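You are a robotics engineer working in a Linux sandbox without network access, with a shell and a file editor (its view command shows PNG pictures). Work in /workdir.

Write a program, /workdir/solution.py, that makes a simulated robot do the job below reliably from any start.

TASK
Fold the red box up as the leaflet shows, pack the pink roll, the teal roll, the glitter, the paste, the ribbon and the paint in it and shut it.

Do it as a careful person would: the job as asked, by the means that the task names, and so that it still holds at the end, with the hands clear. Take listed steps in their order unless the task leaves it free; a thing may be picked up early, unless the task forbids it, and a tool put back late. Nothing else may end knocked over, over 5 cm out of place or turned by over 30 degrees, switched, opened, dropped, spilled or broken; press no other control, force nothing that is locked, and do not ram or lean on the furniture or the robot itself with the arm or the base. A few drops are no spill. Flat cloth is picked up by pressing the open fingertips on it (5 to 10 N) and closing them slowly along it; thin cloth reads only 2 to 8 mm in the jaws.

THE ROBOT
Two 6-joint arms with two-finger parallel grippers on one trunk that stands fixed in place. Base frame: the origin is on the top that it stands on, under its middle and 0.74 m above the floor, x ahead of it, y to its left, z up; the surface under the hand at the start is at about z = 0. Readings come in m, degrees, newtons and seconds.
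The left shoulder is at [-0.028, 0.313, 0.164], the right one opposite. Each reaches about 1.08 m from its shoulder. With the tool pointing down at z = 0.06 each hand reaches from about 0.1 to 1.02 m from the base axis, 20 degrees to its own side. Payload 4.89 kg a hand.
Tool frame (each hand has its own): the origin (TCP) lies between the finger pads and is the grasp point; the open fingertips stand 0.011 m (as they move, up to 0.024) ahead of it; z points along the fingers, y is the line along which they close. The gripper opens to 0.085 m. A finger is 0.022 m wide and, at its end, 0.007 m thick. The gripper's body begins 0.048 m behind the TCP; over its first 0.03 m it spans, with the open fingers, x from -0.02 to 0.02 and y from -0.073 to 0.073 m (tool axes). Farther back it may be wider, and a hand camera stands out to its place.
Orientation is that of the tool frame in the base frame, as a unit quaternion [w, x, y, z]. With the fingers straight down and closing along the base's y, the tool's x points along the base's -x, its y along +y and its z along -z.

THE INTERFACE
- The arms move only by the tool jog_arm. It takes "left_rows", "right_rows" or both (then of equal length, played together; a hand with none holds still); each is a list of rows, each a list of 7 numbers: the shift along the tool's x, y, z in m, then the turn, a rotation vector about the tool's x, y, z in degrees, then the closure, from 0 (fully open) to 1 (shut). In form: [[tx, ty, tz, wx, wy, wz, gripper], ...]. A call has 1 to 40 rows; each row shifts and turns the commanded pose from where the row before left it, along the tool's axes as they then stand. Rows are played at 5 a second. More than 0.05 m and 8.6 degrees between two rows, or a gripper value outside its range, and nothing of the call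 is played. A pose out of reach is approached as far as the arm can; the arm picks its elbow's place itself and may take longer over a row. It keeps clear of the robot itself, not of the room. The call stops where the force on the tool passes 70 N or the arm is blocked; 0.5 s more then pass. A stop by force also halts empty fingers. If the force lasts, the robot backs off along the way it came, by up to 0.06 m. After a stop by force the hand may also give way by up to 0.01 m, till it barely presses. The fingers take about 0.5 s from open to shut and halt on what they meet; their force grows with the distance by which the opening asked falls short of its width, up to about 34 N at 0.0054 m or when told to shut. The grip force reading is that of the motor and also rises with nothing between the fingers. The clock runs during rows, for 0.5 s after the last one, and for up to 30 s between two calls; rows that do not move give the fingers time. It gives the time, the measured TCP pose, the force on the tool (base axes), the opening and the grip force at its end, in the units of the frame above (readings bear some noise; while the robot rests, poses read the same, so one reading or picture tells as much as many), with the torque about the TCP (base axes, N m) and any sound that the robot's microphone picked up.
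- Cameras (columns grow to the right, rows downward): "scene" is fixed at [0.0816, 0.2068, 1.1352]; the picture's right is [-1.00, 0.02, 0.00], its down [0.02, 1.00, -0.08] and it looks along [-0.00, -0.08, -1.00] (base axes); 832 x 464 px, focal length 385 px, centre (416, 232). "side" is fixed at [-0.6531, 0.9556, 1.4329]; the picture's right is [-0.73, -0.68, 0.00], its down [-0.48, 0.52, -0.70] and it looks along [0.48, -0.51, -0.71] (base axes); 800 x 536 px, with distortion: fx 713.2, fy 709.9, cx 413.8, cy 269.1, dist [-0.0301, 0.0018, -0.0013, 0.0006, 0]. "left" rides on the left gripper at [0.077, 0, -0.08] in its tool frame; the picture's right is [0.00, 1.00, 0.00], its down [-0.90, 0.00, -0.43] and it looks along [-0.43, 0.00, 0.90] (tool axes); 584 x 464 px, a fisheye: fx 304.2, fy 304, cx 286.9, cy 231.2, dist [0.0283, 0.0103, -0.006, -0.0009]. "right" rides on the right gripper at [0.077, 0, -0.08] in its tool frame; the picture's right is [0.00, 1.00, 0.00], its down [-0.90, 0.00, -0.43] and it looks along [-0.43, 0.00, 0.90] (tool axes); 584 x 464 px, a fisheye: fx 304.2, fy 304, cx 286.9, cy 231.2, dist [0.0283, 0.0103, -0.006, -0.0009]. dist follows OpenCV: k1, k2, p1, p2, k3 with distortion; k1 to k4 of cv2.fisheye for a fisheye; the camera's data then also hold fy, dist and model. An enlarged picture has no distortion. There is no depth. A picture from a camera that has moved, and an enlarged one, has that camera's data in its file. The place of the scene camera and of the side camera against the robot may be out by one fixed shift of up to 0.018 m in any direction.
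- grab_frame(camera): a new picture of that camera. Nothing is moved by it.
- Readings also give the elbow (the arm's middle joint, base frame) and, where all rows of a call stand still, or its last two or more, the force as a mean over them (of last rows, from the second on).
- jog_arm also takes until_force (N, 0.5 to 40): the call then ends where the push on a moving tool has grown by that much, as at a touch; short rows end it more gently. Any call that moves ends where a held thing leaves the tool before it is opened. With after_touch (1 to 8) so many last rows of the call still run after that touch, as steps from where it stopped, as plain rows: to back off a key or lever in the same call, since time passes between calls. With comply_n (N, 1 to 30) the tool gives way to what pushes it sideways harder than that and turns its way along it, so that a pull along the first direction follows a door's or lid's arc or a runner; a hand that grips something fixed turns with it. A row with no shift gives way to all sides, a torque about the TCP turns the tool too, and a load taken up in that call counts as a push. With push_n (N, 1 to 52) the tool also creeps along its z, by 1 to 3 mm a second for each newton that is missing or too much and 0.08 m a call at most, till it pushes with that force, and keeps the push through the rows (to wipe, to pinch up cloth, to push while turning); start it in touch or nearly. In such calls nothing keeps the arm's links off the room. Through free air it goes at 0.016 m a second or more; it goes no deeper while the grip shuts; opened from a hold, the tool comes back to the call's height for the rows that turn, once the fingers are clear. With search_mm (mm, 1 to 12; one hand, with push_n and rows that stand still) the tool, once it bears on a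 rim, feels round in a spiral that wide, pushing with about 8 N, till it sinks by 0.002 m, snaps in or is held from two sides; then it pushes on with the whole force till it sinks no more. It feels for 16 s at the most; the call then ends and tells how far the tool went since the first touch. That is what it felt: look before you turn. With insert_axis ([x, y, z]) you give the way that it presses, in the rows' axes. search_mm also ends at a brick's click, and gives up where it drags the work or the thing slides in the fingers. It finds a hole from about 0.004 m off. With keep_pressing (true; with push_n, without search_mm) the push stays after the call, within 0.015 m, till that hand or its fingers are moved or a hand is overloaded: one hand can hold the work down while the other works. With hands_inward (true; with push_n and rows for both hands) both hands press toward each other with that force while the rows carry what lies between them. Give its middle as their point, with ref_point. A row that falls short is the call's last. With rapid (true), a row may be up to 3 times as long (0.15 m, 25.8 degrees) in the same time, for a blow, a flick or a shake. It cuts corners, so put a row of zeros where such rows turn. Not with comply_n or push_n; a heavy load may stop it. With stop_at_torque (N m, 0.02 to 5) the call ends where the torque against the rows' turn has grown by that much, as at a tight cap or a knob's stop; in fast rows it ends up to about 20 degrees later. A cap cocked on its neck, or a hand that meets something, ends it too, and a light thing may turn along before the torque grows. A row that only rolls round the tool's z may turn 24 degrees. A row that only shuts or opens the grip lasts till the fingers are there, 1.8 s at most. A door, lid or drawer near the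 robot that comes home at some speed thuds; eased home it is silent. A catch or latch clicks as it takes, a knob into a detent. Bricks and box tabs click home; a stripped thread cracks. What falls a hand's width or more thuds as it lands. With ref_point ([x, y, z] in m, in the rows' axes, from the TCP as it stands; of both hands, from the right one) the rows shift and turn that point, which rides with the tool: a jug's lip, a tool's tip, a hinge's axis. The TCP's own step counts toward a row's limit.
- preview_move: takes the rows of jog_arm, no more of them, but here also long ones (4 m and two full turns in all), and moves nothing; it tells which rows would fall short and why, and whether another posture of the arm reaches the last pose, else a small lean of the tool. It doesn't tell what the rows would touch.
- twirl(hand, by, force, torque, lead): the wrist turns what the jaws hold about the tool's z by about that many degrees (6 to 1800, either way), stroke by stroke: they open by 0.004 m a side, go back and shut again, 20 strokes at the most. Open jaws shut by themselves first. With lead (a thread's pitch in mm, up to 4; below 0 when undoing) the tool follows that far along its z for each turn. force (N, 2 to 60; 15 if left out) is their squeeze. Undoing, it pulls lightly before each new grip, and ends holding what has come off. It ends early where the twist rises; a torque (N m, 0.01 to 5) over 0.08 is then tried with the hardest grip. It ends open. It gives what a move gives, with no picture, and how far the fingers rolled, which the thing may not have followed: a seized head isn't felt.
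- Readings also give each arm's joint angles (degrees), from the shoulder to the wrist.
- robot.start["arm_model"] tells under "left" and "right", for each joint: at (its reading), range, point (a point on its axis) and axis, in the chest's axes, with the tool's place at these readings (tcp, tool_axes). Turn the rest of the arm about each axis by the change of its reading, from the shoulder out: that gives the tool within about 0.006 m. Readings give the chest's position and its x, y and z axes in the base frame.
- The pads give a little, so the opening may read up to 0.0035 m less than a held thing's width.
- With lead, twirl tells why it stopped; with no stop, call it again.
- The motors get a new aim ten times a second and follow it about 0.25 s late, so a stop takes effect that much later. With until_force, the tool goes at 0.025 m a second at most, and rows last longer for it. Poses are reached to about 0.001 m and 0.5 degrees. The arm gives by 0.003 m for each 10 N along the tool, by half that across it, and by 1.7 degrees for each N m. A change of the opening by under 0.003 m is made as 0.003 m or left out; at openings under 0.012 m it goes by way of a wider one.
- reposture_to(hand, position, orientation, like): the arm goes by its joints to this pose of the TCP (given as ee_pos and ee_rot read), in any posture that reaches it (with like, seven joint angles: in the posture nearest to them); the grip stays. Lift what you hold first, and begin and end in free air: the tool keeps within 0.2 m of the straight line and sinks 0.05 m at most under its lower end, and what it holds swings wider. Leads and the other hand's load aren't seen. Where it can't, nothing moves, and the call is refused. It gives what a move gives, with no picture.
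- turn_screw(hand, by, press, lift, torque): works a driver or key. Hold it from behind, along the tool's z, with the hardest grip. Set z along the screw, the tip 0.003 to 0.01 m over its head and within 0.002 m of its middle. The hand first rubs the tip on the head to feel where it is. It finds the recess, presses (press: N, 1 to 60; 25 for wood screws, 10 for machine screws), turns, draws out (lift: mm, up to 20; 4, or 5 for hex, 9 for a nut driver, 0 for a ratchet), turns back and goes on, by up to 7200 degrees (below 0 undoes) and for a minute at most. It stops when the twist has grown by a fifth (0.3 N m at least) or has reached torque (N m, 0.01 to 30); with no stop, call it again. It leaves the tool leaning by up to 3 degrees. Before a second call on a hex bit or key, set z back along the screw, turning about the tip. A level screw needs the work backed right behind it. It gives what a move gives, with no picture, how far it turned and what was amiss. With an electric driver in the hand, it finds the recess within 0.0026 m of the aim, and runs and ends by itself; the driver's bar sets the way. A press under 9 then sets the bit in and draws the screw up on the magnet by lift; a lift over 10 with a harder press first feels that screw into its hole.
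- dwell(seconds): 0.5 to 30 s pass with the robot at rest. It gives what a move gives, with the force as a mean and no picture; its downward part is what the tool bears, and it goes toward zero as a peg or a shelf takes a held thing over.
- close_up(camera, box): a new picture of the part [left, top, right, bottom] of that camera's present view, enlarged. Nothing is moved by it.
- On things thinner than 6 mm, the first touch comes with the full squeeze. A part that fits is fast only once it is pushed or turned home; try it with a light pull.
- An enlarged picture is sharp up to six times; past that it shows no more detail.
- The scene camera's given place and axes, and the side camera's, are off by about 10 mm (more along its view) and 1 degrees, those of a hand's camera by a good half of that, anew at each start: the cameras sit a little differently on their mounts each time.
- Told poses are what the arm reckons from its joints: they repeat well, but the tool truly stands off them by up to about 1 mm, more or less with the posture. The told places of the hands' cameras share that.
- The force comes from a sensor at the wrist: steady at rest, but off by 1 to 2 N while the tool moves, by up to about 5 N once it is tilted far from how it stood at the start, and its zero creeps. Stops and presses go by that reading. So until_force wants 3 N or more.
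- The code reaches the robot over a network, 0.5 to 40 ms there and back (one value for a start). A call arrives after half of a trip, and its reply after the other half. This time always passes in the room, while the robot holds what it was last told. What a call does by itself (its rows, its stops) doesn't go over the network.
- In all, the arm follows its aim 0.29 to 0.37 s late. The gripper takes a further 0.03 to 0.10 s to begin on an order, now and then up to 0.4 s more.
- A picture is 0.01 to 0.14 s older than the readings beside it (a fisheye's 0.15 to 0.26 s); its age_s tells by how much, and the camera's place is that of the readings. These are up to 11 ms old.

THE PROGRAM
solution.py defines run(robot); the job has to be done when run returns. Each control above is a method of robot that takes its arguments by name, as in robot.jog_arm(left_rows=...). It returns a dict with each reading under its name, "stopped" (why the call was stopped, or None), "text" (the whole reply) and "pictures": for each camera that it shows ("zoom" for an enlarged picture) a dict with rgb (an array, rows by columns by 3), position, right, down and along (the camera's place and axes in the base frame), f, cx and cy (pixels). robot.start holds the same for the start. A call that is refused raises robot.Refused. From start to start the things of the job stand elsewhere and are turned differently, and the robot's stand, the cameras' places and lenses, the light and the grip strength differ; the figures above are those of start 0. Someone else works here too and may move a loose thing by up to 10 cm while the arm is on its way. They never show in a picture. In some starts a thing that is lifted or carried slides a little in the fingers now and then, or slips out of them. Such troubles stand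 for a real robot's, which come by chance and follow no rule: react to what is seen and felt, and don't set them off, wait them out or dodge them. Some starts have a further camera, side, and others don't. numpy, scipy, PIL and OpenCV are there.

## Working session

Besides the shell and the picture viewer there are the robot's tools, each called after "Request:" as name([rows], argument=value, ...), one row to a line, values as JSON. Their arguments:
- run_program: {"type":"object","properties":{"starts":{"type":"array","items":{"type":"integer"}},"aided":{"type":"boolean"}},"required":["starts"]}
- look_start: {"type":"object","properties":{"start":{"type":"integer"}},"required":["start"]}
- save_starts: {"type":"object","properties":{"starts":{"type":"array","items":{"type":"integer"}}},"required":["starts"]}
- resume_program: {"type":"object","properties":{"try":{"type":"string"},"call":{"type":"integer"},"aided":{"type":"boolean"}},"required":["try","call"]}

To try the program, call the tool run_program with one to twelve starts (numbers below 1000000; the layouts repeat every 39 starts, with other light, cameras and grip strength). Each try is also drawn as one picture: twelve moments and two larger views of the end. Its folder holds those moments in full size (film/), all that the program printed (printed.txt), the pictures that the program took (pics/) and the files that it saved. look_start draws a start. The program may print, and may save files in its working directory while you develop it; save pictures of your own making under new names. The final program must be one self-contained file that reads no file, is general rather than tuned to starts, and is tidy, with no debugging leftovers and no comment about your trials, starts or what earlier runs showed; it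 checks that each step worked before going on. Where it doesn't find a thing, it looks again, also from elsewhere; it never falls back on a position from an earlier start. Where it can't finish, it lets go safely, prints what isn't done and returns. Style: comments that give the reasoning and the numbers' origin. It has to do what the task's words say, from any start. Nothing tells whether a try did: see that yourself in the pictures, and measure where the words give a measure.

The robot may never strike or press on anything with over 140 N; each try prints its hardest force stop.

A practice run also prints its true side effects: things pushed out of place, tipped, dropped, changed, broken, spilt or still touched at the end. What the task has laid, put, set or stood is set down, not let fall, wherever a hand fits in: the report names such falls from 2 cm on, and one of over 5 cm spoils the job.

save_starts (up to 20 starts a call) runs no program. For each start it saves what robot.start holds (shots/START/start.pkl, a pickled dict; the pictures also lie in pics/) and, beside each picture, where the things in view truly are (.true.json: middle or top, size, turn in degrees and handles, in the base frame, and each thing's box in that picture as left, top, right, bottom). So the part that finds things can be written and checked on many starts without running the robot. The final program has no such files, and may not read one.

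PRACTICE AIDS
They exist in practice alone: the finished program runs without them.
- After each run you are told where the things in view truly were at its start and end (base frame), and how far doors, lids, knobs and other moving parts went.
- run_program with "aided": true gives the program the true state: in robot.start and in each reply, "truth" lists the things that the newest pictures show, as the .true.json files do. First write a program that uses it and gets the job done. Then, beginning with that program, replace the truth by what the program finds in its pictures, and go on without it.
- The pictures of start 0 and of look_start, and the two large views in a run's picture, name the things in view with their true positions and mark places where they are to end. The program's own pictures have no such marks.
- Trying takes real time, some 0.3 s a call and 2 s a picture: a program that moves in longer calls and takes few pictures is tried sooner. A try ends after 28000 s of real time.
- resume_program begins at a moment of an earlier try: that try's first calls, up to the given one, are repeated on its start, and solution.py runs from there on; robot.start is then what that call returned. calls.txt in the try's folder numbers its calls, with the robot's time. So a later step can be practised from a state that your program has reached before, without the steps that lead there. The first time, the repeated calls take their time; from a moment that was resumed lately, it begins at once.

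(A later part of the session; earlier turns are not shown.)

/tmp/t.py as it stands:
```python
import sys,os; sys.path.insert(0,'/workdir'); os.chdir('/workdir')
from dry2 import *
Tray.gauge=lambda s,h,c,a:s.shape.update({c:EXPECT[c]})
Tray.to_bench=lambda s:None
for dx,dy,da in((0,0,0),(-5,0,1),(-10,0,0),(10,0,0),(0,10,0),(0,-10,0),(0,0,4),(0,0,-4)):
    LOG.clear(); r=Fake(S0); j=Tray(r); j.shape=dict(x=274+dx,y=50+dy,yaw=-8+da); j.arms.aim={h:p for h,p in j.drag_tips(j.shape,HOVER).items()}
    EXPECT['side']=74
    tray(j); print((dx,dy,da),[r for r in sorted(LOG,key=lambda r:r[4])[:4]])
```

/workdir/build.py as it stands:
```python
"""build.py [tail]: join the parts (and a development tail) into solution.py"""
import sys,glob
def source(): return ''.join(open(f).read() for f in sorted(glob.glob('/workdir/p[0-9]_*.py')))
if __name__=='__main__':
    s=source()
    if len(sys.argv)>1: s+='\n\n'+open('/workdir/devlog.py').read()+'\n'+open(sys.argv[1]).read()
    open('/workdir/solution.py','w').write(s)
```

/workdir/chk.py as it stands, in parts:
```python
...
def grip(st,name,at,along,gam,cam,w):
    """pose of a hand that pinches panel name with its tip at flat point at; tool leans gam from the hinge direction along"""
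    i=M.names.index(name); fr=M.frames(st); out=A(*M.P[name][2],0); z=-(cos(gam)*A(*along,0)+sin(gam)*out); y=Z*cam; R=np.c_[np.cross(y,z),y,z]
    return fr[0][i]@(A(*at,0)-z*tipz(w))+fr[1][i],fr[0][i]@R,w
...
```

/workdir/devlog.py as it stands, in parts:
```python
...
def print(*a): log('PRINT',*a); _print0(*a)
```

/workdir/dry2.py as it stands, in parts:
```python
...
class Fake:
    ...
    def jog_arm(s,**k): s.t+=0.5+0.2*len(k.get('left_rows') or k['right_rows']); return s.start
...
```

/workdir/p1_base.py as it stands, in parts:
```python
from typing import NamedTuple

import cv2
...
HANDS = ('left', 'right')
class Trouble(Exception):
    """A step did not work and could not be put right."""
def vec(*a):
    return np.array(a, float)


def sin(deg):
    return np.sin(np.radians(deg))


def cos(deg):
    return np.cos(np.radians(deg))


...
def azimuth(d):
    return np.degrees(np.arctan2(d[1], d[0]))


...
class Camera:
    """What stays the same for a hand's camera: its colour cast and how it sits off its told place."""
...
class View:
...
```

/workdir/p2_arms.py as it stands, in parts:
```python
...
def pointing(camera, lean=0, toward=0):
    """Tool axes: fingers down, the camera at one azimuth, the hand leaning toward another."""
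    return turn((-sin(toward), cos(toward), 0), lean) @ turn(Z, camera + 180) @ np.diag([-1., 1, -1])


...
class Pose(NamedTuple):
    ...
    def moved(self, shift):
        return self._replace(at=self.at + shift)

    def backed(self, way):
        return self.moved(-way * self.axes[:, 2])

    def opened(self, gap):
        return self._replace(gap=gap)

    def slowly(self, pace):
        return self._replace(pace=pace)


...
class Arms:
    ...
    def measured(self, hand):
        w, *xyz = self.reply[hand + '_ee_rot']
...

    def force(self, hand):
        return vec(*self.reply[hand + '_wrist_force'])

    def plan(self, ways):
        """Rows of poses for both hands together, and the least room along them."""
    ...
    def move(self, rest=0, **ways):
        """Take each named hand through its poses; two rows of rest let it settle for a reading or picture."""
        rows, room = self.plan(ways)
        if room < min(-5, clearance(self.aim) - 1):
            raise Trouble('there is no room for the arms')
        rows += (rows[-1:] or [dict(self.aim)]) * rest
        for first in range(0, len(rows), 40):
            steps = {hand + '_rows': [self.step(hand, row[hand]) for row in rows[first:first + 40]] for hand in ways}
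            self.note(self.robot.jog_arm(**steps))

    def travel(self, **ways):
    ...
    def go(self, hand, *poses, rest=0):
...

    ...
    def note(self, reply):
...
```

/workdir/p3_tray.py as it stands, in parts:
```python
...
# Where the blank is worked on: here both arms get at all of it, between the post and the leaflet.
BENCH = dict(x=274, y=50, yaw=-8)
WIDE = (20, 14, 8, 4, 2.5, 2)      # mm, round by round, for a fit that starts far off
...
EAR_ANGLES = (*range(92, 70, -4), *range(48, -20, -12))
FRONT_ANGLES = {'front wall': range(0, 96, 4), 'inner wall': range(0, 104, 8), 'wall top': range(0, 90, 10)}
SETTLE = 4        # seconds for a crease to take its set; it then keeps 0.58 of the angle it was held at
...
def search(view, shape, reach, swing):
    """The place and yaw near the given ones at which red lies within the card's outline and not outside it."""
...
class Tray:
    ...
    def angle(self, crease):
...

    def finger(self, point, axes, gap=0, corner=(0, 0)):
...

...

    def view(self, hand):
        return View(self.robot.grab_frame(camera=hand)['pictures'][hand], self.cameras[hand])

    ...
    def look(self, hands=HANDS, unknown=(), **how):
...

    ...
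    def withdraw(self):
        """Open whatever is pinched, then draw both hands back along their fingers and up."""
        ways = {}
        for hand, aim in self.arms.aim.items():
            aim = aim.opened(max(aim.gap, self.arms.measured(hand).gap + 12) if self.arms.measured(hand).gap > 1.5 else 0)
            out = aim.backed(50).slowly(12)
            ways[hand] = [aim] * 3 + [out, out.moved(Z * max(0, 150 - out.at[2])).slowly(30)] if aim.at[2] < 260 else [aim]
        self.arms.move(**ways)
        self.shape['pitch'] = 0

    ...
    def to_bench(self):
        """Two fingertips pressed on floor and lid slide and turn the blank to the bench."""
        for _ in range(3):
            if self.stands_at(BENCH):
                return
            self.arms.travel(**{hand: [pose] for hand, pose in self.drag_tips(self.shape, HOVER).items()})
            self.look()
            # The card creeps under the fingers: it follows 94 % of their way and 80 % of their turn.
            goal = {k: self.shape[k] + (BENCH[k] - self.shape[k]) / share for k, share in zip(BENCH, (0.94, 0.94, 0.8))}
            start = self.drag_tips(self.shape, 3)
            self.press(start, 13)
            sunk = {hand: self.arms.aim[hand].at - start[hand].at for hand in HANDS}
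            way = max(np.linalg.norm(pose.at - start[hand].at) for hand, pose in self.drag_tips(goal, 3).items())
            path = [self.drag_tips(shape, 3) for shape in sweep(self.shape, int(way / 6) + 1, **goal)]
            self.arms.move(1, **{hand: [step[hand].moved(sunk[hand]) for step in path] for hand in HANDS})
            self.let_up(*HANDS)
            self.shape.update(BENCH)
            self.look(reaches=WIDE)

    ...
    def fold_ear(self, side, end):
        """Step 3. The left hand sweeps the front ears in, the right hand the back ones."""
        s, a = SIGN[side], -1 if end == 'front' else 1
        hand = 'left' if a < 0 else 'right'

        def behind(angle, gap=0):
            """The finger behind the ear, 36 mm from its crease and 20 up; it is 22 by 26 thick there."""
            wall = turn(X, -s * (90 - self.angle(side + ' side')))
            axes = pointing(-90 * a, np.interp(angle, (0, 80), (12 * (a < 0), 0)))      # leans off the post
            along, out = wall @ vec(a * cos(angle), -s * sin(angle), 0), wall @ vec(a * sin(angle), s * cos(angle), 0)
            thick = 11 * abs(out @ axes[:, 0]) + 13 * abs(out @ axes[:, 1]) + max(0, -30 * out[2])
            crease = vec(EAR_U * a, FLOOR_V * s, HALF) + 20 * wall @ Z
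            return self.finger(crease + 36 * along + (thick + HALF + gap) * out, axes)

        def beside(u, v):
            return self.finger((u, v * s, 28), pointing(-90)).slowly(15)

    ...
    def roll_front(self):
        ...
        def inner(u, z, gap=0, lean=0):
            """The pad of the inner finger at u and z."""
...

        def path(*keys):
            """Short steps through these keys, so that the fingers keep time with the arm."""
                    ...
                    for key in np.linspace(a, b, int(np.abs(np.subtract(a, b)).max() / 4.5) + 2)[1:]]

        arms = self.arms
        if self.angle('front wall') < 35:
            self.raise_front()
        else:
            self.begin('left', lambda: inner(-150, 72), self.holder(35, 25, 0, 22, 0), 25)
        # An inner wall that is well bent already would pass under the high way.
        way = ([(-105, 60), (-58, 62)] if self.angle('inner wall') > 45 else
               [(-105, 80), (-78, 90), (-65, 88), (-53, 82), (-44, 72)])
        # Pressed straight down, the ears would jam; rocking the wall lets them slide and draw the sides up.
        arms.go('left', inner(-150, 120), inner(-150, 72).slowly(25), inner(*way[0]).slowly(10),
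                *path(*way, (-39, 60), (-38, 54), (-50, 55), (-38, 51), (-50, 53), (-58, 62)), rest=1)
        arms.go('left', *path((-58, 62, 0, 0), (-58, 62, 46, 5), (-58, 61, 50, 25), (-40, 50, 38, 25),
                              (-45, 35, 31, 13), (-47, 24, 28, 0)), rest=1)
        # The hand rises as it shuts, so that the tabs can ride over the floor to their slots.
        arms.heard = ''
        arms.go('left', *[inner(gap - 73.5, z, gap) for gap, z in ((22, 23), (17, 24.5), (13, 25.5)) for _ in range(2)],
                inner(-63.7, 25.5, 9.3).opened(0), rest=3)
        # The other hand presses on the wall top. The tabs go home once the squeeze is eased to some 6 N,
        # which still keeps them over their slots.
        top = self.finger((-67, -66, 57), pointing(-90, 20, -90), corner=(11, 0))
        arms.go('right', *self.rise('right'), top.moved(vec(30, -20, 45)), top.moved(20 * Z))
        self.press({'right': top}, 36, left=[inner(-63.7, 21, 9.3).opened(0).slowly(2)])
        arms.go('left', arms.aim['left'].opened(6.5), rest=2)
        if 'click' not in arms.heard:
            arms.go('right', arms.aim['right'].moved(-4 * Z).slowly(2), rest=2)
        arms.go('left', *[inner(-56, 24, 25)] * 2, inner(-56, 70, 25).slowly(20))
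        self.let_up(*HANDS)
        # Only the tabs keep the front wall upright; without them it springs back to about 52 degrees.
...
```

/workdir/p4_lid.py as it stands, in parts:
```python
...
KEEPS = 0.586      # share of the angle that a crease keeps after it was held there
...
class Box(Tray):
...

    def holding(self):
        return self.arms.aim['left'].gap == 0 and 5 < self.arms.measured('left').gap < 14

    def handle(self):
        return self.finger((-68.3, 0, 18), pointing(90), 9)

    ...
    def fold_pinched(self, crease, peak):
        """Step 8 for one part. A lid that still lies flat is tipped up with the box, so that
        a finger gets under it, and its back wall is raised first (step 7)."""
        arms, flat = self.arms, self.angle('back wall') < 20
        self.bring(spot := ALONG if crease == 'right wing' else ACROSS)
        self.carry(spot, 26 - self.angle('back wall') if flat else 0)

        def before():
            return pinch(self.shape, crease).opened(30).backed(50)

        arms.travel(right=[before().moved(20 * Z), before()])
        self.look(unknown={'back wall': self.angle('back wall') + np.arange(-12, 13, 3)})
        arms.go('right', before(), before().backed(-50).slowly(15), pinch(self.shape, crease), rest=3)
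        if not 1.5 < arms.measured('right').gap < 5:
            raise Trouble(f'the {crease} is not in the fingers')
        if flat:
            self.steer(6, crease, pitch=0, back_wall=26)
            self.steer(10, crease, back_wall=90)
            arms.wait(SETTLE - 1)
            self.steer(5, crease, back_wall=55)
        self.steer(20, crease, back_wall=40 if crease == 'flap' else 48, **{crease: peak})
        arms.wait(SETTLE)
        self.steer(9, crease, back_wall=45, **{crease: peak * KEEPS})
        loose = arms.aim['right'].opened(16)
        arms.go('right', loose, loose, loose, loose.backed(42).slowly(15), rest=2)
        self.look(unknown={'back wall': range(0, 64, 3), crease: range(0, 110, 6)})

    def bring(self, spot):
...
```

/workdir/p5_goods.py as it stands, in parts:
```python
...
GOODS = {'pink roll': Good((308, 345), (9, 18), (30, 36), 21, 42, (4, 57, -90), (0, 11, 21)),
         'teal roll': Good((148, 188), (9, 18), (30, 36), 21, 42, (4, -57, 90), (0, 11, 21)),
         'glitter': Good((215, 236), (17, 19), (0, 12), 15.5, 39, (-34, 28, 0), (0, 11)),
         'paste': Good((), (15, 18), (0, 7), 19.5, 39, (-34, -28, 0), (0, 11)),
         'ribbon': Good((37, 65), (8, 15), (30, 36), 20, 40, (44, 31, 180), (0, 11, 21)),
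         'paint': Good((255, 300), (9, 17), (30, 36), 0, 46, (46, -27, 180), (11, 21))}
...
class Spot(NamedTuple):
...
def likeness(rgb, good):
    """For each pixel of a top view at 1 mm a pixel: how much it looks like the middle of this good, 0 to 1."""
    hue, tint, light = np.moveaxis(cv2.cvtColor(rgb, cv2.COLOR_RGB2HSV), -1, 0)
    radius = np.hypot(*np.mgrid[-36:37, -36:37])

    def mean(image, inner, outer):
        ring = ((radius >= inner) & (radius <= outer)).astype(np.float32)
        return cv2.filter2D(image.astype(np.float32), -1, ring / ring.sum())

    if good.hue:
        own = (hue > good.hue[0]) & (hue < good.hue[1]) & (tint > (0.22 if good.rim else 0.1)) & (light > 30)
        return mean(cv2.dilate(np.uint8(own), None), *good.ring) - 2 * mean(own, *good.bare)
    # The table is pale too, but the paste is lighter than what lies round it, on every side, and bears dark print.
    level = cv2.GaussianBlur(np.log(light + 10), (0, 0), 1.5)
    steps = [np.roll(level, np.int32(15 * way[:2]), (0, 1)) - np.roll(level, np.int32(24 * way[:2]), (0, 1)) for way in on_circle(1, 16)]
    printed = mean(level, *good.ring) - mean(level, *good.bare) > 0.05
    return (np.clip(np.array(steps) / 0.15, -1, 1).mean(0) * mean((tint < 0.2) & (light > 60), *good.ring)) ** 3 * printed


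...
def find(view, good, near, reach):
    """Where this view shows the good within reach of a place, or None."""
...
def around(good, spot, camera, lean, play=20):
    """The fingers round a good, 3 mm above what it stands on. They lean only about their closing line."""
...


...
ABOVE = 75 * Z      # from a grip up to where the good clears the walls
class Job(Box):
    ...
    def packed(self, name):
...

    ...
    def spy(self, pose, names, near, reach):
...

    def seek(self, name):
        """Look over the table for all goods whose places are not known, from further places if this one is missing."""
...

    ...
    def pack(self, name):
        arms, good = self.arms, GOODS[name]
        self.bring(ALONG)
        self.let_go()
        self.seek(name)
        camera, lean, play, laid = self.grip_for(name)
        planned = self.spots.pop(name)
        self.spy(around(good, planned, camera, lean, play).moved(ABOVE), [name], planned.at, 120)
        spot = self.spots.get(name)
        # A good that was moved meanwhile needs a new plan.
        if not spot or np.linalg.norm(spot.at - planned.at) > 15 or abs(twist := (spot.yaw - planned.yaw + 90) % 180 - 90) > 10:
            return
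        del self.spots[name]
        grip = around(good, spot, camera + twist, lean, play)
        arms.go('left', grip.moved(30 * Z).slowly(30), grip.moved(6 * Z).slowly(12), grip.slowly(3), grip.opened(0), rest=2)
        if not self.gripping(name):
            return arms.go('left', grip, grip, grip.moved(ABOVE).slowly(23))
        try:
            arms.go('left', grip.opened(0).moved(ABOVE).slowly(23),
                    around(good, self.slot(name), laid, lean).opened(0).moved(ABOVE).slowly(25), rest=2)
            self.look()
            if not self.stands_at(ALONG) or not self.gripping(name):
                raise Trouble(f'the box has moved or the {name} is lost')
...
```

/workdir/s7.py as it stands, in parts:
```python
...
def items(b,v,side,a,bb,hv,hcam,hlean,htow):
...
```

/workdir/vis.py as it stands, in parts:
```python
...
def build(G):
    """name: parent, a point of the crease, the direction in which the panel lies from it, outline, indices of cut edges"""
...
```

```bash
cd /workdir && python3 - <<'E'
def sub(f,*pairs):
    s=open(f).read()
    for a,b in pairs:
        assert s.count(a)==1,(f,a,s.count(a)); s=s.replace(a,b)
    open(f,'w').write(s)
open('ed.py','w').write('''def sub(f,*pairs):
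    s=open(f).read()
    for a,b in pairs:
        assert s.count(a)==1,(f,a,s.count(a)); s=s.replace(a,b)
    open(f,'w').write(s)
''')
sub('p1_base.py',("from typing import NamedTuple\n","import re\nfrom typing import NamedTuple\n"))
sub('p2_arms.py',("""            self.note(self.robot.jog_arm(**steps))
""","""            reply = self.robot.jog_arm(**steps)
            # Half open fingers that brush the card on both sides count as holding it, and the robot
            # halts and relaxes both hands when that touch ends. Nothing is lost then, so the move goes on.
            halt = re.search(r'row (\\d+) \\((\\w+) hand\\): the held thing left', reply['stopped'] or '')
            if halt and (ahead := rows[first + int(halt[1]) - 1:])[0][halt[2]].gap > 0:
                self.reply, self.heard = reply, self.heard + reply['text']
                self.aim = {hand: self.measured(hand) for hand in HANDS}
                return self.move(**{hand: [row[hand] for row in ahead] for hand in HANDS})
            self.note(reply)
"""))
sub('p3_tray.py',
("FRONT_ANGLES = {'front wall': range(0, 96, 4), 'inner wall': range(0, 104, 8), 'wall top': range(0, 90, 10)}","FRONT_ANGLES = {'front wall': range(0, 96, 4), 'wall top': range(0, 90, 6)}"),
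("""        ways = {}
        for hand, aim in self.arms.aim.items():
            aim = aim.opened(max(aim.gap, self.arms.measured(hand).gap + 12) if self.arms.measured(hand).gap > 1.5 else 0)
            out = aim.backed(50).slowly(12)
            ways[hand] = [aim] * 3 + [out, out.moved(Z * max(0, 150 - out.at[2])).slowly(30)] if aim.at[2] < 260 else [aim]
        self.arms.move(**ways)
""","""        def way(hand, upright):
            aim, gap = self.arms.aim[hand], self.arms.measured(hand).gap
            aim = aim.opened(min(85, max(aim.gap, gap + 10)) if gap > 1.5 else 0)
            out = aim.backed(45).slowly(12)
            up = out.moved(Z * max(0, 140 - out.at[2])).slowly(30)
            if upright and aim.axes[2, 2] < -cos(35):
                up = up._replace(axes=pointing(azimuth(aim.axes[:, 0])))
            return [aim] * 3 + [out, up] * bool(aim.at[2] < 230)

        options = [{'left': way('left', a), 'right': way('right', b)} for a in (False, True) for b in (False, True)]
        self.arms.move(**max(options, key=lambda option: min(self.arms.plan(option)[1], 15)))
"""),
("""            axes = pointing(-90 * a, np.interp(angle, (0, 80), (12 * (a < 0), 0)))      # leans off the post
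""","""            axes = pointing(-90 * a, np.interp(angle, (0, 80), (lean, 0)), toward)
"""),
("max(0, -30 * out[2])","max(0, 30 * out @ axes[:, 2])"),
("""        hand = 'left' if a < 0 else 'right'
""","""        hand = 'left' if a < 0 else 'right'
        lean, toward = (12, 0) if a < 0 else (6 * (s > 0), -90)      # off the post, or off the leaflet
"""),
("return self.finger((u, v * s, 28), pointing(-90)).slowly(15)","return self.finger((u, (v + 23 * sin(lean)) * s, 28), pointing(-90, lean, toward)).slowly(15)"),
("""        way = ([(-105, 60), (-58, 62)] if self.angle('inner wall') > 45 else
               [(-105, 80), (-78, 90), (-65, 88), (-53, 82), (-44, 72)])
        # Pressed straight down, the ears would jam; rocking the wall lets them slide and draw the sides up.
        arms.go('left', inner(-150, 120), inner(-150, 72).slowly(25), inner(*way[0]).slowly(10),
                *path(*way, (-39, 60), (-38, 54), (-50, 55), (-38, 51), (-50, 53), (-58, 62)), rest=1)
""","""        bent, idle = self.angle('inner wall') > 45, arms.force('left')
        way = [(-105, 60), (-58, 62)] if bent else [(-105, 80), (-78, 90), (-65, 88), (-53, 82), (-44, 72)]
        self.shape['inner wall'] = 60
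        arms.go('left', inner(-150, 120), inner(-150, 72).slowly(25), inner(*way[0]).slowly(10),
                *path(*way, (-39, 60), (-38, 54)))
        if (arms.force('left') - idle)[2] < 5 and self.angle('front wall') < 80:      # it takes some 20 N there
            self.shape['inner wall'] = 10 if bent else 60
            raise Trouble('the inner wall is not under the finger')
        # Pressed straight down, the ears would jam; rocking the wall lets them slide and draw the sides up.
        arms.go('left', *path((-38, 54), (-50, 55), (-38, 51), (-50, 53), (-58, 62)), rest=1)
"""),
("""inner(-63.7, 25.5, 9.3).opened(0), rest=3)
""","""inner(-63.7, 25.5, 9.3).opened(0), rest=3)
        if not self.holding():
            raise Trouble('the front wall is not in the fingers')
"""),
("""    def view(self, hand):""","""    def holding(self):
        \"\"\"Whether the left hand is shut on the double front wall, which is 9.3 mm thick.\"\"\"
        return self.arms.aim['left'].gap == 0 and 5 < self.arms.measured('left').gap < 16

    def view(self, hand):"""),
)
sub('p4_lid.py',("""    def holding(self):
        return self.arms.aim['left'].gap == 0 and 5 < self.arms.measured('left').gap < 14

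""",""),
("""        self.look(unknown={'back wall': range(0, 64, 3), crease: range(0, 110, 6)})
""","""        self.shape['lid'] = 5 * (crease == 'flap')      # the flap's moment gives this crease a slight set too
        self.look(unknown={'back wall': range(0, 64, 3), crease: np.arange(peak * KEEPS, -10, -6)})
        # Seen edge on, a part may seem steeper than a crease can keep it.
        self.shape[crease] = min(self.angle(crease), peak * KEEPS)
"""))
sub('p6_run.py',("{'back wall': range(0, 64, 3), crease: range(0, 110, 6)}","{'back wall': range(0, 64, 3), crease: np.arange(0, peak * KEEPS, 6)}"))
sub('p5_goods.py',("""bears dark print.""","""bears dark print,
    # unless glare washes that out."""),
("printed = mean(level, *good.ring) - mean(level, *good.bare) > 0.05","printed = (mean(level, *good.ring) - mean(level, *good.bare) > 0.05) | (mean(light, *good.bare) > 190)"),
("""        self.seek(name)
        camera""","""        self.seek(name)
        if self.packed(name):
            return
        camera"""),
("""        self.spy(around(good, planned, camera, lean, play).moved(ABOVE), [name], planned.at, 120)
""","""        over = around(good, planned, camera, lean, play).moved(ABOVE)
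        for pose in (over, over.moved(30 * Z - 45 * over.axes[:, 0])):      # glare is gone from a second place
            if name not in self.spots:
                self.spy(pose, [name], planned.at, 120)
"""),
("""        arms.go('left', grip.moved(30 * Z).slowly(30), grip""","""        arms.go('left', grip.moved(ABOVE), grip.moved(30 * Z).slowly(30), grip"""))
E
python3 /tmp/t.py; python3 /tmp/g3.py | awk '{for(i=1;i<=NF;i++) if($i=="pas") printf "%s ",$(i+1)} END{print ""}'
cat > /tmp/g5.py <<'E'
import sys,os,time; sys.path.insert(0,'/workdir'); os.chdir('/workdir')
import build,pickle,glob,json
from PIL import Image
exec(build.source())
def load(f):
    j=json.load(open(f[:-4]+'.json')); j=j.get('camera',j); j['rgb']=np.array(Image.open(f).convert('RGB')); return j
_l=likeness; SC=[0]
def likeness(*a): SC[0]=_l(*a); return SC[0]
if __name__=='__main__':
  for run in sys.argv[1:]:
    fs=sorted(glob.glob('runs/%s/pics/*left.png'%run)); g=pickle.load(open(sorted(glob.glob('runs/%s/state_*'%run),key=os.path.getmtime)[-1],'rb'))[1]['left']
    cam=Camera(load(fs[0])); cam.gain,cam.mount=g
    for f in fs[-8:]:
        v=View(load(f),cam); out=[]
        for n,good in GOODS.items():
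            s=find(v,good,vec(200,-50),230); sc=SC[0][36:-36,36:-36].copy(); i,j=np.unravel_index(sc.argmax(),sc.shape); m=sc.max(); sc[max(0,i-25):i+25,max(0,j-25):j+25]=0
            out.append('%s %.2f/%.2f%s'%(n[:3],m,sc.max(),'' if s is None else '(%.0f %.0f)'%tuple(s.at[:2])))
        print(f[-12:-4],*out)
E
python3 /tmp/g5.py 049_start13 049_start15
```

```text
(0, 0, 0) [(13, 'l post', 'fold_ear', 768, 8), (16, 'r leaf', 'fold_ear', 767, 8), (15, 'l post', 'fold_ear', 770, 10), (16, 'r leaf', 'fold_ear', 767, 10)]
(-5, 0, 1) [(10, 'l post', 'fold_ear', 768, 5), (6, 'l post', 'raise_front', 789, 5), (6, 'l post', 'raise_front', 789, 5), (5, 'l post', 'raise_front', 797, 5)]
(-10, 0, 0) [(4, 'l post', 'fold_ear', 768, -2), (6, 'l post', 'fold_ear', 770, 1), (8, 'l post', 'fold_ear', 776, 5), (9, 'l post', 'raise_front', 789, 6)]
(10, 0, 0) [(13, 'r leaf', 'fold_ear', 767, 5), (13, 'r leaf', 'fold_ear', 767, 5), (19, 'r leaf', 'fold_ear', 773, 11), (14, 'l post', 'raise_front', 789, 15)]
(0, 10, 0) [(6, 'r leaf', 'fold_ear', 767, -2), (6, 'r leaf', 'fold_ear', 767, 0), (12, 'r leaf', 'fold_ear', 773, 4), (12, 'l post', 'fold_ear', 768, 7)]
(0, -10, 0) [(0, 'l post', 'raise_front', 797, 1), (1, 'l post', 'raise_front', 789, 2), (1, 'l post', 'raise_front', 789, 2), (2, 'l post', 'raise_front', 793, 2)]
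(0, 0, 4) [(-4, 'l post', 'raise_front', 797, -2), (-3, 'l post', 'raise_front', 789, -1), (-3, 'l post', 'raise_front', 789, -1), (-2, 'l post', 'raise_front', 793, -1)]
(0, 0, -4) [(7, 'l post', 'fold_ear', 768, 3), (9, 'l post', 'fold_ear', 770, 8), (11, 'l post', 'fold_ear', 776, 12), (21, 'r leaf', 'fold_ear', 767, 14)]
0.02/0.02 1.00/0.65(6 0.08/0.05 0.02/0.01 1.00/0.26(-2 0.66/0.15(-2 0.02/0.00 1.00/0.20(3 0.45/0.24 0.03/0.01 1.00/0.22(2 0.10/0.07 0.02/0.02 1.00/0.20(-4 0.88/0.14(-4 0.18/0.15 1.00/0.34(2 0.25/0.21 0.05/0.03 1.00/0.26(6 0.15/0.13 0.02/0.01 1.00/0.26(2 0.21/0.15 0.01/0.01 1.00/0.31(0 0.17/0.12 0.02/0.01 1.00/0.14(2 0.68/0.18(1 0.06/0.01 1.00/0.12(2 0.22/0.15 0.04/0.02 1.00/0.35(7 0.15/0.09 
330_left pin 0.97/0.22(273 115) tea 1.00/0.00(257 2) gli 0.39/0.16 pas 1.00/0.08(223 37) rib 0.97/0.13(199 -134) pai 0.96/0.37(209 -208)
332_left pin 0.99/0.31(274 115) tea 1.00/0.01(259 2) gli 1.00/0.18(231 93) pas 1.00/0.03(224 37) rib 0.95/0.13(200 -133) pai 0.72/0.65(212 -178)
335_left pin 0.99/0.30(274 115) tea 0.00/0.00 gli 1.00/0.18(231 93) pas 0.06/0.02 rib 0.97/0.04(200 -132) pai 0.89/0.20(208 -180)
340_left pin 0.99/0.14(274 115) tea 1.00/0.00(259 2) gli 1.00/0.18(231 93) pas 1.00/0.02(224 36) rib 0.96/0.13(200 -132) pai 0.21/0.10
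342_left pin 0.96/0.23(273 115) tea 1.00/0.00(257 2) gli 0.35/0.16 pas 1.00/0.07(223 35) rib 0.96/0.13(199 -133) pai 0.95/0.39(210 -208)
344_left pin 0.99/0.31(274 115) tea 1.00/0.01(258 2) gli 1.00/0.18(231 93) pas 1.00/0.03(223 35) rib 0.96/0.14(199 -134) pai 0.71/0.65(212 -179)
347_left pin 0.99/0.30(274 115) tea 0.00/0.00 gli 1.00/0.18(231 93) pas 0.03/0.02 rib 0.97/0.03(199 -133) pai 0.86/0.20(214 -184)
351_left pin 0.99/0.16(274 115) tea 1.00/0.00(259 2) gli 1.00/0.17(231 93) pas 1.00/0.03(224 36) rib 0.96/0.13(199 -134) pai 0.22/0.11
303_left pin 0.98/0.23(275 117) tea 1.00/0.00(258 5) gli 0.70/0.18(233 99) pas 1.00/0.08(225 40) rib 0.95/0.14(222 -154) pai 0.92/0.30(216 -230)
305_left pin 0.99/0.28(275 118) tea 1.00/0.00(259 5) gli 1.00/0.18(233 97) pas 1.00/0.10(225 40) rib 0.91/0.13(222 -154) pai 0.72/0.62(220 -194)
308_left pin 1.00/0.26(277 119) tea 0.02/0.02 gli 1.00/0.18(233 97) pas 0.06/0.02 rib 0.94/0.08(222 -154) pai 0.67/0.20(221 -196)
312_left pin 0.99/0.12(274 118) tea 1.00/0.00(259 5) gli 1.00/0.18(232 97) pas 1.00/0.06(226 41) rib 0.94/0.11(222 -152) pai 0.20/0.11
315_left pin 0.98/0.22(274 118) tea 1.00/0.00(258 5) gli 0.72/0.17(233 99) pas 1.00/0.07(226 40) rib 0.95/0.13(222 -154) pai 0.91/0.32(216 -230)
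317_left pin 1.00/0.28(275 118) tea 1.00/0.00(259 5) gli 1.00/0.18(233 97) pas 1.00/0.10(226 40) rib 0.91/0.17(222 -154) pai 0.74/0.63(220 -194)
320_left pin 1.00/0.26(276 119) tea 0.04/0.04 gli 1.00/0.19(232 97) pas 0.02/0.01 rib 0.94/0.09(222 -154) pai 0.65/0.19(222 -202)
324_left pin 0.99/0.13(274 118) tea 1.00/0.00(259 5) gli 1.00/0.18(232 97) pas 1.00/0.07(226 40) rib 0.94/0.11(222 -152) pai 0.20/0.10
```

```bash
cd /workdir && python3 - <<'E'
from ed import sub
sub('p3_tray.py',("BENCH = dict(x=274, y=50, yaw=-8)","BENCH = dict(x=274, y=51, yaw=-9)"),("it follows 94 % of their way","it follows some 93 % of their way"),("(0.94, 0.94, 0.8)","(0.92, 0.94, 0.8)"))
E
python3 /tmp/t.py | head -3; python3 build.py t0.py && python3 -c "import solution"
```

```text
(0, 0, 0) [(13, 'l post', 'fold_ear', 768, 8), (16, 'r leaf', 'fold_ear', 767, 8), (15, 'l post', 'fold_ear', 770, 10), (16, 'r leaf', 'fold_ear', 767, 10)]
(-5, 0, 1) [(10, 'l post', 'fold_ear', 768, 5), (6, 'l post', 'raise_front', 789, 5), (6, 'l post', 'raise_front', 789, 5), (5, 'l post', 'raise_front', 797, 5)]
(-10, 0, 0) [(4, 'l post', 'fold_ear', 768, -2), (6, 'l post', 'fold_ear', 770, 1), (8, 'l post', 'fold_ear', 776, 5), (9, 'l post', 'raise_front', 789, 6)]
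```

Request:
run_program(starts=[14,16,18,19], aided=true)

```text
start 14: the program ran to its end; ended at 573 s after 275 calls; force stops 0; side effects: none; picture: runs/050_start14/film.png
truly, at the start (base frame, m): red box middle [0.17, 0.096, 0.002], turned -84.0 degrees; roll middle [0.064, -0.144, 0.017], turned -90.0 degrees; red box inside top [0.172, 0.097, 0.003], turned -84.0 degrees; roll middle [0.065, -0.22, 0.017], turned -90.0 degrees; glitter middle [0.136, -0.143, 0.018], turned -90.0 degrees; paste middle [0.137, -0.219, 0.018], turned -90.0 degrees; ribbon middle [0.208, -0.143, 0.017], turned -90.0 degrees; paint middle [0.209, -0.219, 0.017], turned -90.0 degrees; red box right lid wing middle [0.372, 0.015, 0.002], turned to 0.0 degrees (shut 90.0, open 0.0); red box right back ear middle [0.278, -0.005, 0.002], turned to 0.0 degrees (shut 90.0, open 0.0); crimper leaflet middle [0.634, -0.15, 0.633], turned -90.0 degrees; red box lid middle [0.358, 0.116, 0.002], turned to 0.0 degrees (shut 90.0, open 0.0); red box lid flap middle [0.445, 0.124, 0.002], turned to 0.0 degrees (shut 90.0, open 0.0); red box back wall middle [0.267, 0.106, 0.002], turned to -0.0 degrees (shut 90.0, open 0.0); red box right side middle [0.181, -0.015, 0.002], turned to -0.0 degrees (shut 90.0, open 0.0); red box left lid wing middle [0.351, 0.217, 0.002], turned to 0.0 degrees (shut 90.0, open 0.0)
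truly, at the end (base frame, m): red box middle [0.263, 0.059, 0.002], turned -98.0 degrees; roll middle [0.274, 0.115, 0.012], turned -127.0 degrees; roll middle [0.259, 0.003, 0.012], turned 5.0 degrees; glitter middle [0.233, 0.094, 0.013], turned -84.0 degrees; paste middle [0.226, 0.037, 0.013], turned -84.0 degrees; ribbon middle [0.312, 0.088, 0.012], turned -85.0 degrees; paint middle [0.308, 0.028, 0.012], turned -98.0 degrees; red box right lid wing middle [0.256, -0.024, 0.032], turned to 87.9 degrees (shut 90.0, open 0.0); red box right side middle [0.252, -0.027, 0.027], turned to 89.5 degrees (shut 90.0, open 0.0); red box lid middle [0.27, 0.058, 0.051], turned to 93.6 degrees (shut 90.0, open 0.0); red box wall top middle [0.195, 0.068, 0.053], turned to 80.3 degrees (shut 90.0, open 0.0); red box right front ear middle [0.188, 0.011, 0.027], turned to 89.6 degrees (shut 90.0, open 0.0); red box lid flap middle [0.203, 0.067, 0.029], turned to 84.7 degrees (shut 90.0, open 0.0); red box inner wall middle [0.198, 0.067, 0.029], turned to 100.1 degrees (shut 90.0, open 0.0); red box front wall middle [0.192, 0.068, 0.027], turned to 89.6 degrees (shut 90.0, open 0.0); red box back wall middle [0.335, 0.049, 0.027], turned to 87.6 degrees (shut 90.0, open 0.0)
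truly, parts that move: red box right lid wing turns from 90 (shut) to 0 (open) degrees: 0 at the start, 0 to 147.3 on the way, 87.9 at the end; red box right back ear turns from 90 (shut) to 0 (open) degrees: 0 at the start, -13.1 to 143.6 on the way, 89.4 at the end; red box lid turns from 90 (shut) to 0 (open) degrees: 0 at the start, -0.1 to 93.6 on the way, 93.6 at the end; red box lid flap turns from 90 (shut) to 0 (open) degrees: 0 at the start, -23.7 to 95.7 on the way, 84.7 at the end; red box back wall turns from 90 (shut) to 0 (open) degrees: -0 at the start, -0 to 87.6 on the way, 87.6 at the end; red box right side turns from 90 (shut) to 0 (open) degrees: -0 at the start, -0 to 140.9 on the way, 89.5 at the end; red box left lid wing turns from 90 (shut) to 0 (open) degrees: 0 at the start, 0 to 148.1 on the way, 87.9 at the end; red box right front ear turns from 90 (shut) to 0 (open) degrees: -0 at the start, -13.1 to 143 on the way, 89.6 at the end
The box is folded, packed and shut.

start 16: the program ran to its end; ended at 274 s after 134 calls; force stops 0; side effects: kit box front is still touched; kit box inner is still touched; picture: runs/050_start16/film.png
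truly, at the start (base frame, m): red box middle [0.154, 0.094, 0.002], turned -83.0 degrees; roll middle [0.071, -0.129, 0.017], turned -103.0 degrees; red box inside top [0.156, 0.094, 0.003], turned -83.0 degrees; roll middle [0.054, -0.203, 0.017], turned -103.0 degrees; glitter middle [0.141, -0.145, 0.018], turned -103.0 degrees; paste middle [0.124, -0.219, 0.018], turned -103.0 degrees; ribbon middle [0.211, -0.162, 0.017], turned -103.0 degrees; paint middle [0.194, -0.236, 0.017], turned -103.0 degrees; crimper leaflet middle [0.634, -0.15, 0.633], turned -90.0 degrees; red box right lid wing middle [0.357, 0.016, 0.002], turned to 0.0 degrees (shut 90.0, open 0.0); red box right back ear middle [0.263, -0.006, 0.002], turned to 0.0 degrees (shut 90.0, open 0.0); red box lid middle [0.342, 0.116, 0.002], turned to 0.0 degrees (shut 90.0, open 0.0); red box lid flap middle [0.429, 0.126, 0.002], turned to 0.0 degrees (shut 90.0, open 0.0); red box back wall middle [0.25, 0.105, 0.002], turned to -0.0 degrees (shut 90.0, open 0.0); red box right side middle [0.167, -0.018, 0.002], turned to -0.0 degrees (shut 90.0, open 0.0); red box left lid wing middle [0.333, 0.217, 0.002], turned to 0.0 degrees (shut 90.0, open 0.0)
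truly, at the end (base frame, m): red box middle [0.229, 0.067, 0.11], turned -98.0 degrees; roll middle [0.071, -0.129, 0.017], turned -103.0 degrees; red box inside top [0.23, 0.067, 0.112], turned -98.0 degrees; roll middle [0.054, -0.203, 0.017], turned -103.0 degrees; glitter middle [0.141, -0.145, 0.018], turned -103.0 degrees; paste middle [0.124, -0.219, 0.018], turned -103.0 degrees; ribbon middle [0.211, -0.162, 0.017], turned -103.0 degrees; paint middle [0.194, -0.236, 0.017], turned -103.0 degrees; red box wall top middle [0.155, 0.077, 0.152], turned to 87.1 degrees (shut 90.0, open 0.0); red box front wall middle [0.155, 0.077, 0.127], turned to 89.5 degrees (shut 90.0, open 0.0); red box inner wall middle [0.162, 0.076, 0.128], turned to 92.1 degrees (shut 90.0, open 0.0); red box right front ear middle [0.15, 0.02, 0.128], turned to 89.6 degrees (shut 90.0, open 0.0); red box left front ear middle [0.167, 0.134, 0.127], turned to 89.6 degrees (shut 90.0, open 0.0); red box right side middle [0.214, -0.019, 0.136], turned to 89.2 degrees (shut 90.0, open 0.0); red box left side middle [0.238, 0.153, 0.135], turned to 89.2 degrees (shut 90.0, open 0.0); red box right lid wing middle [0.404, -0.06, 0.126], turned to 0.1 degrees (shut 90.0, open 0.0)
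truly, parts that move: red box right lid wing turns from 90 (shut) to 0 (open) degrees: 0 at the start, 0 to 0.2 on the way, 0.1 at the end; red box right back ear turns from 90 (shut) to 0 (open) degrees: 0 at the start, -11.3 to 142 on the way, 80.3 at the end; red box lid turns from 90 (shut) to 0 (open) degrees: 0 at the start, -0.1 to 0 on the way, -0.1 at the end; red box lid flap turns from 90 (shut) to 0 (open) degrees: 0 at the start, 0 to 0.2 on the way, 0.2 at the end; red box back wall turns from 90 (shut) to 0 (open) degrees: -0 at the start, -0 to 0.2 on the way, 0.2 at the end; red box right side turns from 90 (shut) to 0 (open) degrees: -0 at the start, -0 to 140.1 on the way, 89.2 at the end; red box left lid wing turns from 90 (shut) to 0 (open) degrees: 0 at the start, 0 to 0 on the way, 0 at the end; red box left back ear turns from 90 (shut) to 0 (open) degrees: 0 at the start, -0.6 to 141.6 on the way, 80.2 at the end
trying again: the box is not as it should be
trying again: there is no room for the arms
trying again: there is no room for the arms
trying again: there is no room for the arms
Not done: folding the right wing (it did not work in 4 tries), nor folding the left wing, folding the flap, packing the pink roll, packing the teal roll, packing the glitter, packing the paste, packing the ribbon, packing the paint, shutting the lid
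The hands could not be drawn back: there is no room for the arms

start 18: the program ran to its end; ended at 263 s after 130 calls; force stops 0; side effects: kit box front is still touched; kit box inner is still touched; picture: runs/050_start18/film.png
truly, at the start (base frame, m): red box middle [0.176, 0.083, 0.002], turned -104.0 degrees; roll middle [0.046, -0.155, 0.017], turned -79.0 degrees; red box inside top [0.178, 0.082, 0.003], turned -104.0 degrees; roll middle [0.061, -0.23, 0.017], turned -79.0 degrees; glitter middle [0.117, -0.141, 0.018], turned -79.0 degrees; paste middle [0.132, -0.216, 0.018], turned -79.0 degrees; ribbon middle [0.188, -0.127, 0.017], turned -79.0 degrees; paint middle [0.202, -0.202, 0.017], turned -79.0 degrees; red box lid middle [0.36, 0.037, 0.002], turned to 0.0 degrees (shut 90.0, open 0.0); red box lid flap middle [0.444, 0.016, 0.002], turned to 0.0 degrees (shut 90.0, open 0.0); red box right lid wing middle [0.338, -0.062, 0.002], turned to 0.0 degrees (shut 90.0, open 0.0); red box back wall middle [0.27, 0.059, 0.002], turned to -0.0 degrees (shut 90.0, open 0.0); red box left lid wing middle [0.387, 0.134, 0.002], turned to 0.0 degrees (shut 90.0, open 0.0); red box right back ear middle [0.243, -0.049, 0.002], turned to 0.0 degrees (shut 90.0, open 0.0); red box left back ear middle [0.297, 0.168, 0.002], turned to 0.0 degrees (shut 90.0, open 0.0); crimper leaflet middle [0.634, -0.15, 0.633], turned -90.0 degrees
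truly, at the end (base frame, m): red box middle [0.229, 0.067, 0.11], turned -98.0 degrees; roll middle [0.046, -0.155, 0.017], turned -79.0 degrees; red box inside top [0.231, 0.067, 0.112], turned -98.0 degrees; roll middle [0.061, -0.23, 0.017], turned -79.0 degrees; glitter middle [0.117, -0.141, 0.018], turned -79.0 degrees; paste middle [0.132, -0.216, 0.018], turned -79.0 degrees; ribbon middle [0.188, -0.127, 0.017], turned -79.0 degrees; paint middle [0.202, -0.202, 0.017], turned -79.0 degrees; red box front wall middle [0.156, 0.078, 0.127], turned to 89.5 degrees (shut 90.0, open 0.0); red box inner wall middle [0.163, 0.077, 0.129], turned to 93.2 degrees (shut 90.0, open 0.0); red box wall top middle [0.156, 0.078, 0.153], turned to 85.9 degrees (shut 90.0, open 0.0); red box right front ear middle [0.151, 0.021, 0.128], turned to 89.6 degrees (shut 90.0, open 0.0); red box left front ear middle [0.167, 0.135, 0.128], turned to 89.6 degrees (shut 90.0, open 0.0); red box right side middle [0.214, -0.018, 0.136], turned to 89.2 degrees (shut 90.0, open 0.0); red box left side middle [0.239, 0.154, 0.136], turned to 89.2 degrees (shut 90.0, open 0.0); red box right lid wing middle [0.405, -0.06, 0.126], turned to 0.1 degrees (shut 90.0, open 0.0)
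truly, parts that move: red box lid turns from 90 (shut) to 0 (open) degrees: 0 at the start, -0.1 to 0 on the way, -0.1 at the end; red box lid flap turns from 90 (shut) to 0 (open) degrees: 0 at the start, 0 to 0.2 on the way, 0.2 at the end; red box right lid wing turns from 90 (shut) to 0 (open) degrees: 0 at the start, 0 to 0.2 on the way, 0.1 at the end; red box back wall turns from 90 (shut) to 0 (open) degrees: -0 at the start, -0 to 0.3 on the way, 0.3 at the end; red box left lid wing turns from 90 (shut) to 0 (open) degrees: 0 at the start, 0 to 0.3 on the way, 0.3 at the end; red box right back ear turns from 90 (shut) to 0 (open) degrees: 0 at the start, -10.8 to 142.2 on the way, 80.3 at the end; red box left back ear turns from 90 (shut) to 0 (open) degrees: 0 at the start, -0.7 to 140.7 on the way, 79.6 at the end; red box right side turns from 90 (shut) to 0 (open) degrees: -0 at the start, -0 to 139.8 on the way, 89.2 at the end
trying again: the box is not as it should be
trying again: there is no room for the arms
trying again: there is no room for the arms
trying again: there is no room for the arms
Not done: folding the right wing (it did not work in 4 tries), nor folding the left wing, folding the flap, packing the pink roll, packing the teal roll, packing the glitter, packing the paste, packing the ribbon, packing the paint, shutting the lid
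The hands could not be drawn back: there is no room for the arms

start 19: the program ran to its end; ended at 541 s after 255 calls; force stops 0; side effects: none; picture: runs/050_start19/film.png
truly, at the start (base frame, m): red box middle [0.16, 0.093, 0.002], turned -92.0 degrees; roll middle [0.077, -0.13, 0.017], turned -96.0 degrees; red box inside top [0.161, 0.093, 0.003], turned -92.0 degrees; roll middle [0.069, -0.206, 0.017], turned -96.0 degrees; glitter middle [0.149, -0.139, 0.018], turned -96.0 degrees; paste middle [0.14, -0.214, 0.018], turned -96.0 degrees; ribbon middle [0.22, -0.147, 0.017], turned -96.0 degrees; paint middle [0.212, -0.222, 0.017], turned -96.0 degrees; red box right lid wing middle [0.348, -0.015, 0.002], turned to 0.0 degrees (shut 90.0, open 0.0); red box lid middle [0.349, 0.087, 0.002], turned to 0.0 degrees (shut 90.0, open 0.0); red box lid flap middle [0.436, 0.084, 0.002], turned to 0.0 degrees (shut 90.0, open 0.0); red box right back ear middle [0.253, -0.022, 0.002], turned to 0.0 degrees (shut 90.0, open 0.0); red box back wall middle [0.257, 0.09, 0.002], turned to -0.0 degrees (shut 90.0, open 0.0); board of kit goods middle [0.144, -0.176, 0.004], turned -96.0 degrees; red box left lid wing middle [0.355, 0.188, 0.002], turned to 0.0 degrees (shut 90.0, open 0.0); red box right side middle [0.156, -0.019, 0.002], turned to -0.0 degrees (shut 90.0, open 0.0)
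truly, at the end (base frame, m): red box middle [0.263, 0.06, 0.002], turned -99.0 degrees; roll middle [0.277, 0.117, 0.012], turned -149.0 degrees; red box inside top [0.265, 0.06, 0.003], turned -99.0 degrees; roll middle [0.26, 0.001, 0.012], turned -8.0 degrees; glitter middle [0.232, 0.094, 0.013], turned -90.0 degrees; paste middle [0.225, 0.038, 0.013], turned -90.0 degrees; ribbon middle [0.311, 0.087, 0.012], turned -89.0 degrees; paint middle [0.304, 0.027, 0.012], turned -99.0 degrees; red box lid flap middle [0.434, 0.034, 0.164], turned to 54.9 degrees (shut 90.0, open 0.0); red box right lid wing middle [0.382, -0.043, 0.1], turned to 85.0 degrees (shut 90.0, open 0.0); red box lid middle [0.409, 0.038, 0.088], turned to 24.4 degrees (shut 90.0, open 0.0); red box wall top middle [0.195, 0.07, 0.053], turned to 82.0 degrees (shut 90.0, open 0.0); red box right side middle [0.25, -0.026, 0.027], turned to 88.9 degrees (shut 90.0, open 0.0); red box right back ear middle [0.325, -0.008, 0.028], turned to 84.2 degrees (shut 90.0, open 0.0); red box left lid wing middle [0.407, 0.123, 0.1], turned to 85.6 degrees (shut 90.0, open 0.0); red box right front ear middle [0.187, 0.013, 0.028], turned to 89.6 degrees (shut 90.0, open 0.0)
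truly, parts that move: red box right lid wing turns from 90 (shut) to 0 (open) degrees: 0 at the start, 0 to 147.5 on the way, 85 at the end; red box lid turns from 90 (shut) to 0 (open) degrees: 0 at the start, -0.1 to 27.1 on the way, 24.4 at the end; red box lid flap turns from 90 (shut) to 0 (open) degrees: 0 at the start, -19.3 to 97 on the way, 54.9 at the end; red box right back ear turns from 90 (shut) to 0 (open) degrees: 0 at the start, -10.8 to 144.8 on the way, 84.2 at the end; red box back wall turns from 90 (shut) to 0 (open) degrees: -0 at the start, -0 to 33.4 on the way, 33.4 at the end; red box left lid wing turns from 90 (shut) to 0 (open) degrees: 0 at the start, 0 to 148.2 on the way, 85.6 at the end; red box right side turns from 90 (shut) to 0 (open) degrees: -0 at the start, -0 to 139.8 on the way, 88.9 at the end; red box left back ear turns from 90 (shut) to 0 (open) degrees: 0 at the start, -3.1 to 142.8 on the way, 84.2 at the end
trying again: the box is not to be seen
The box is folded, packed and shut.
```

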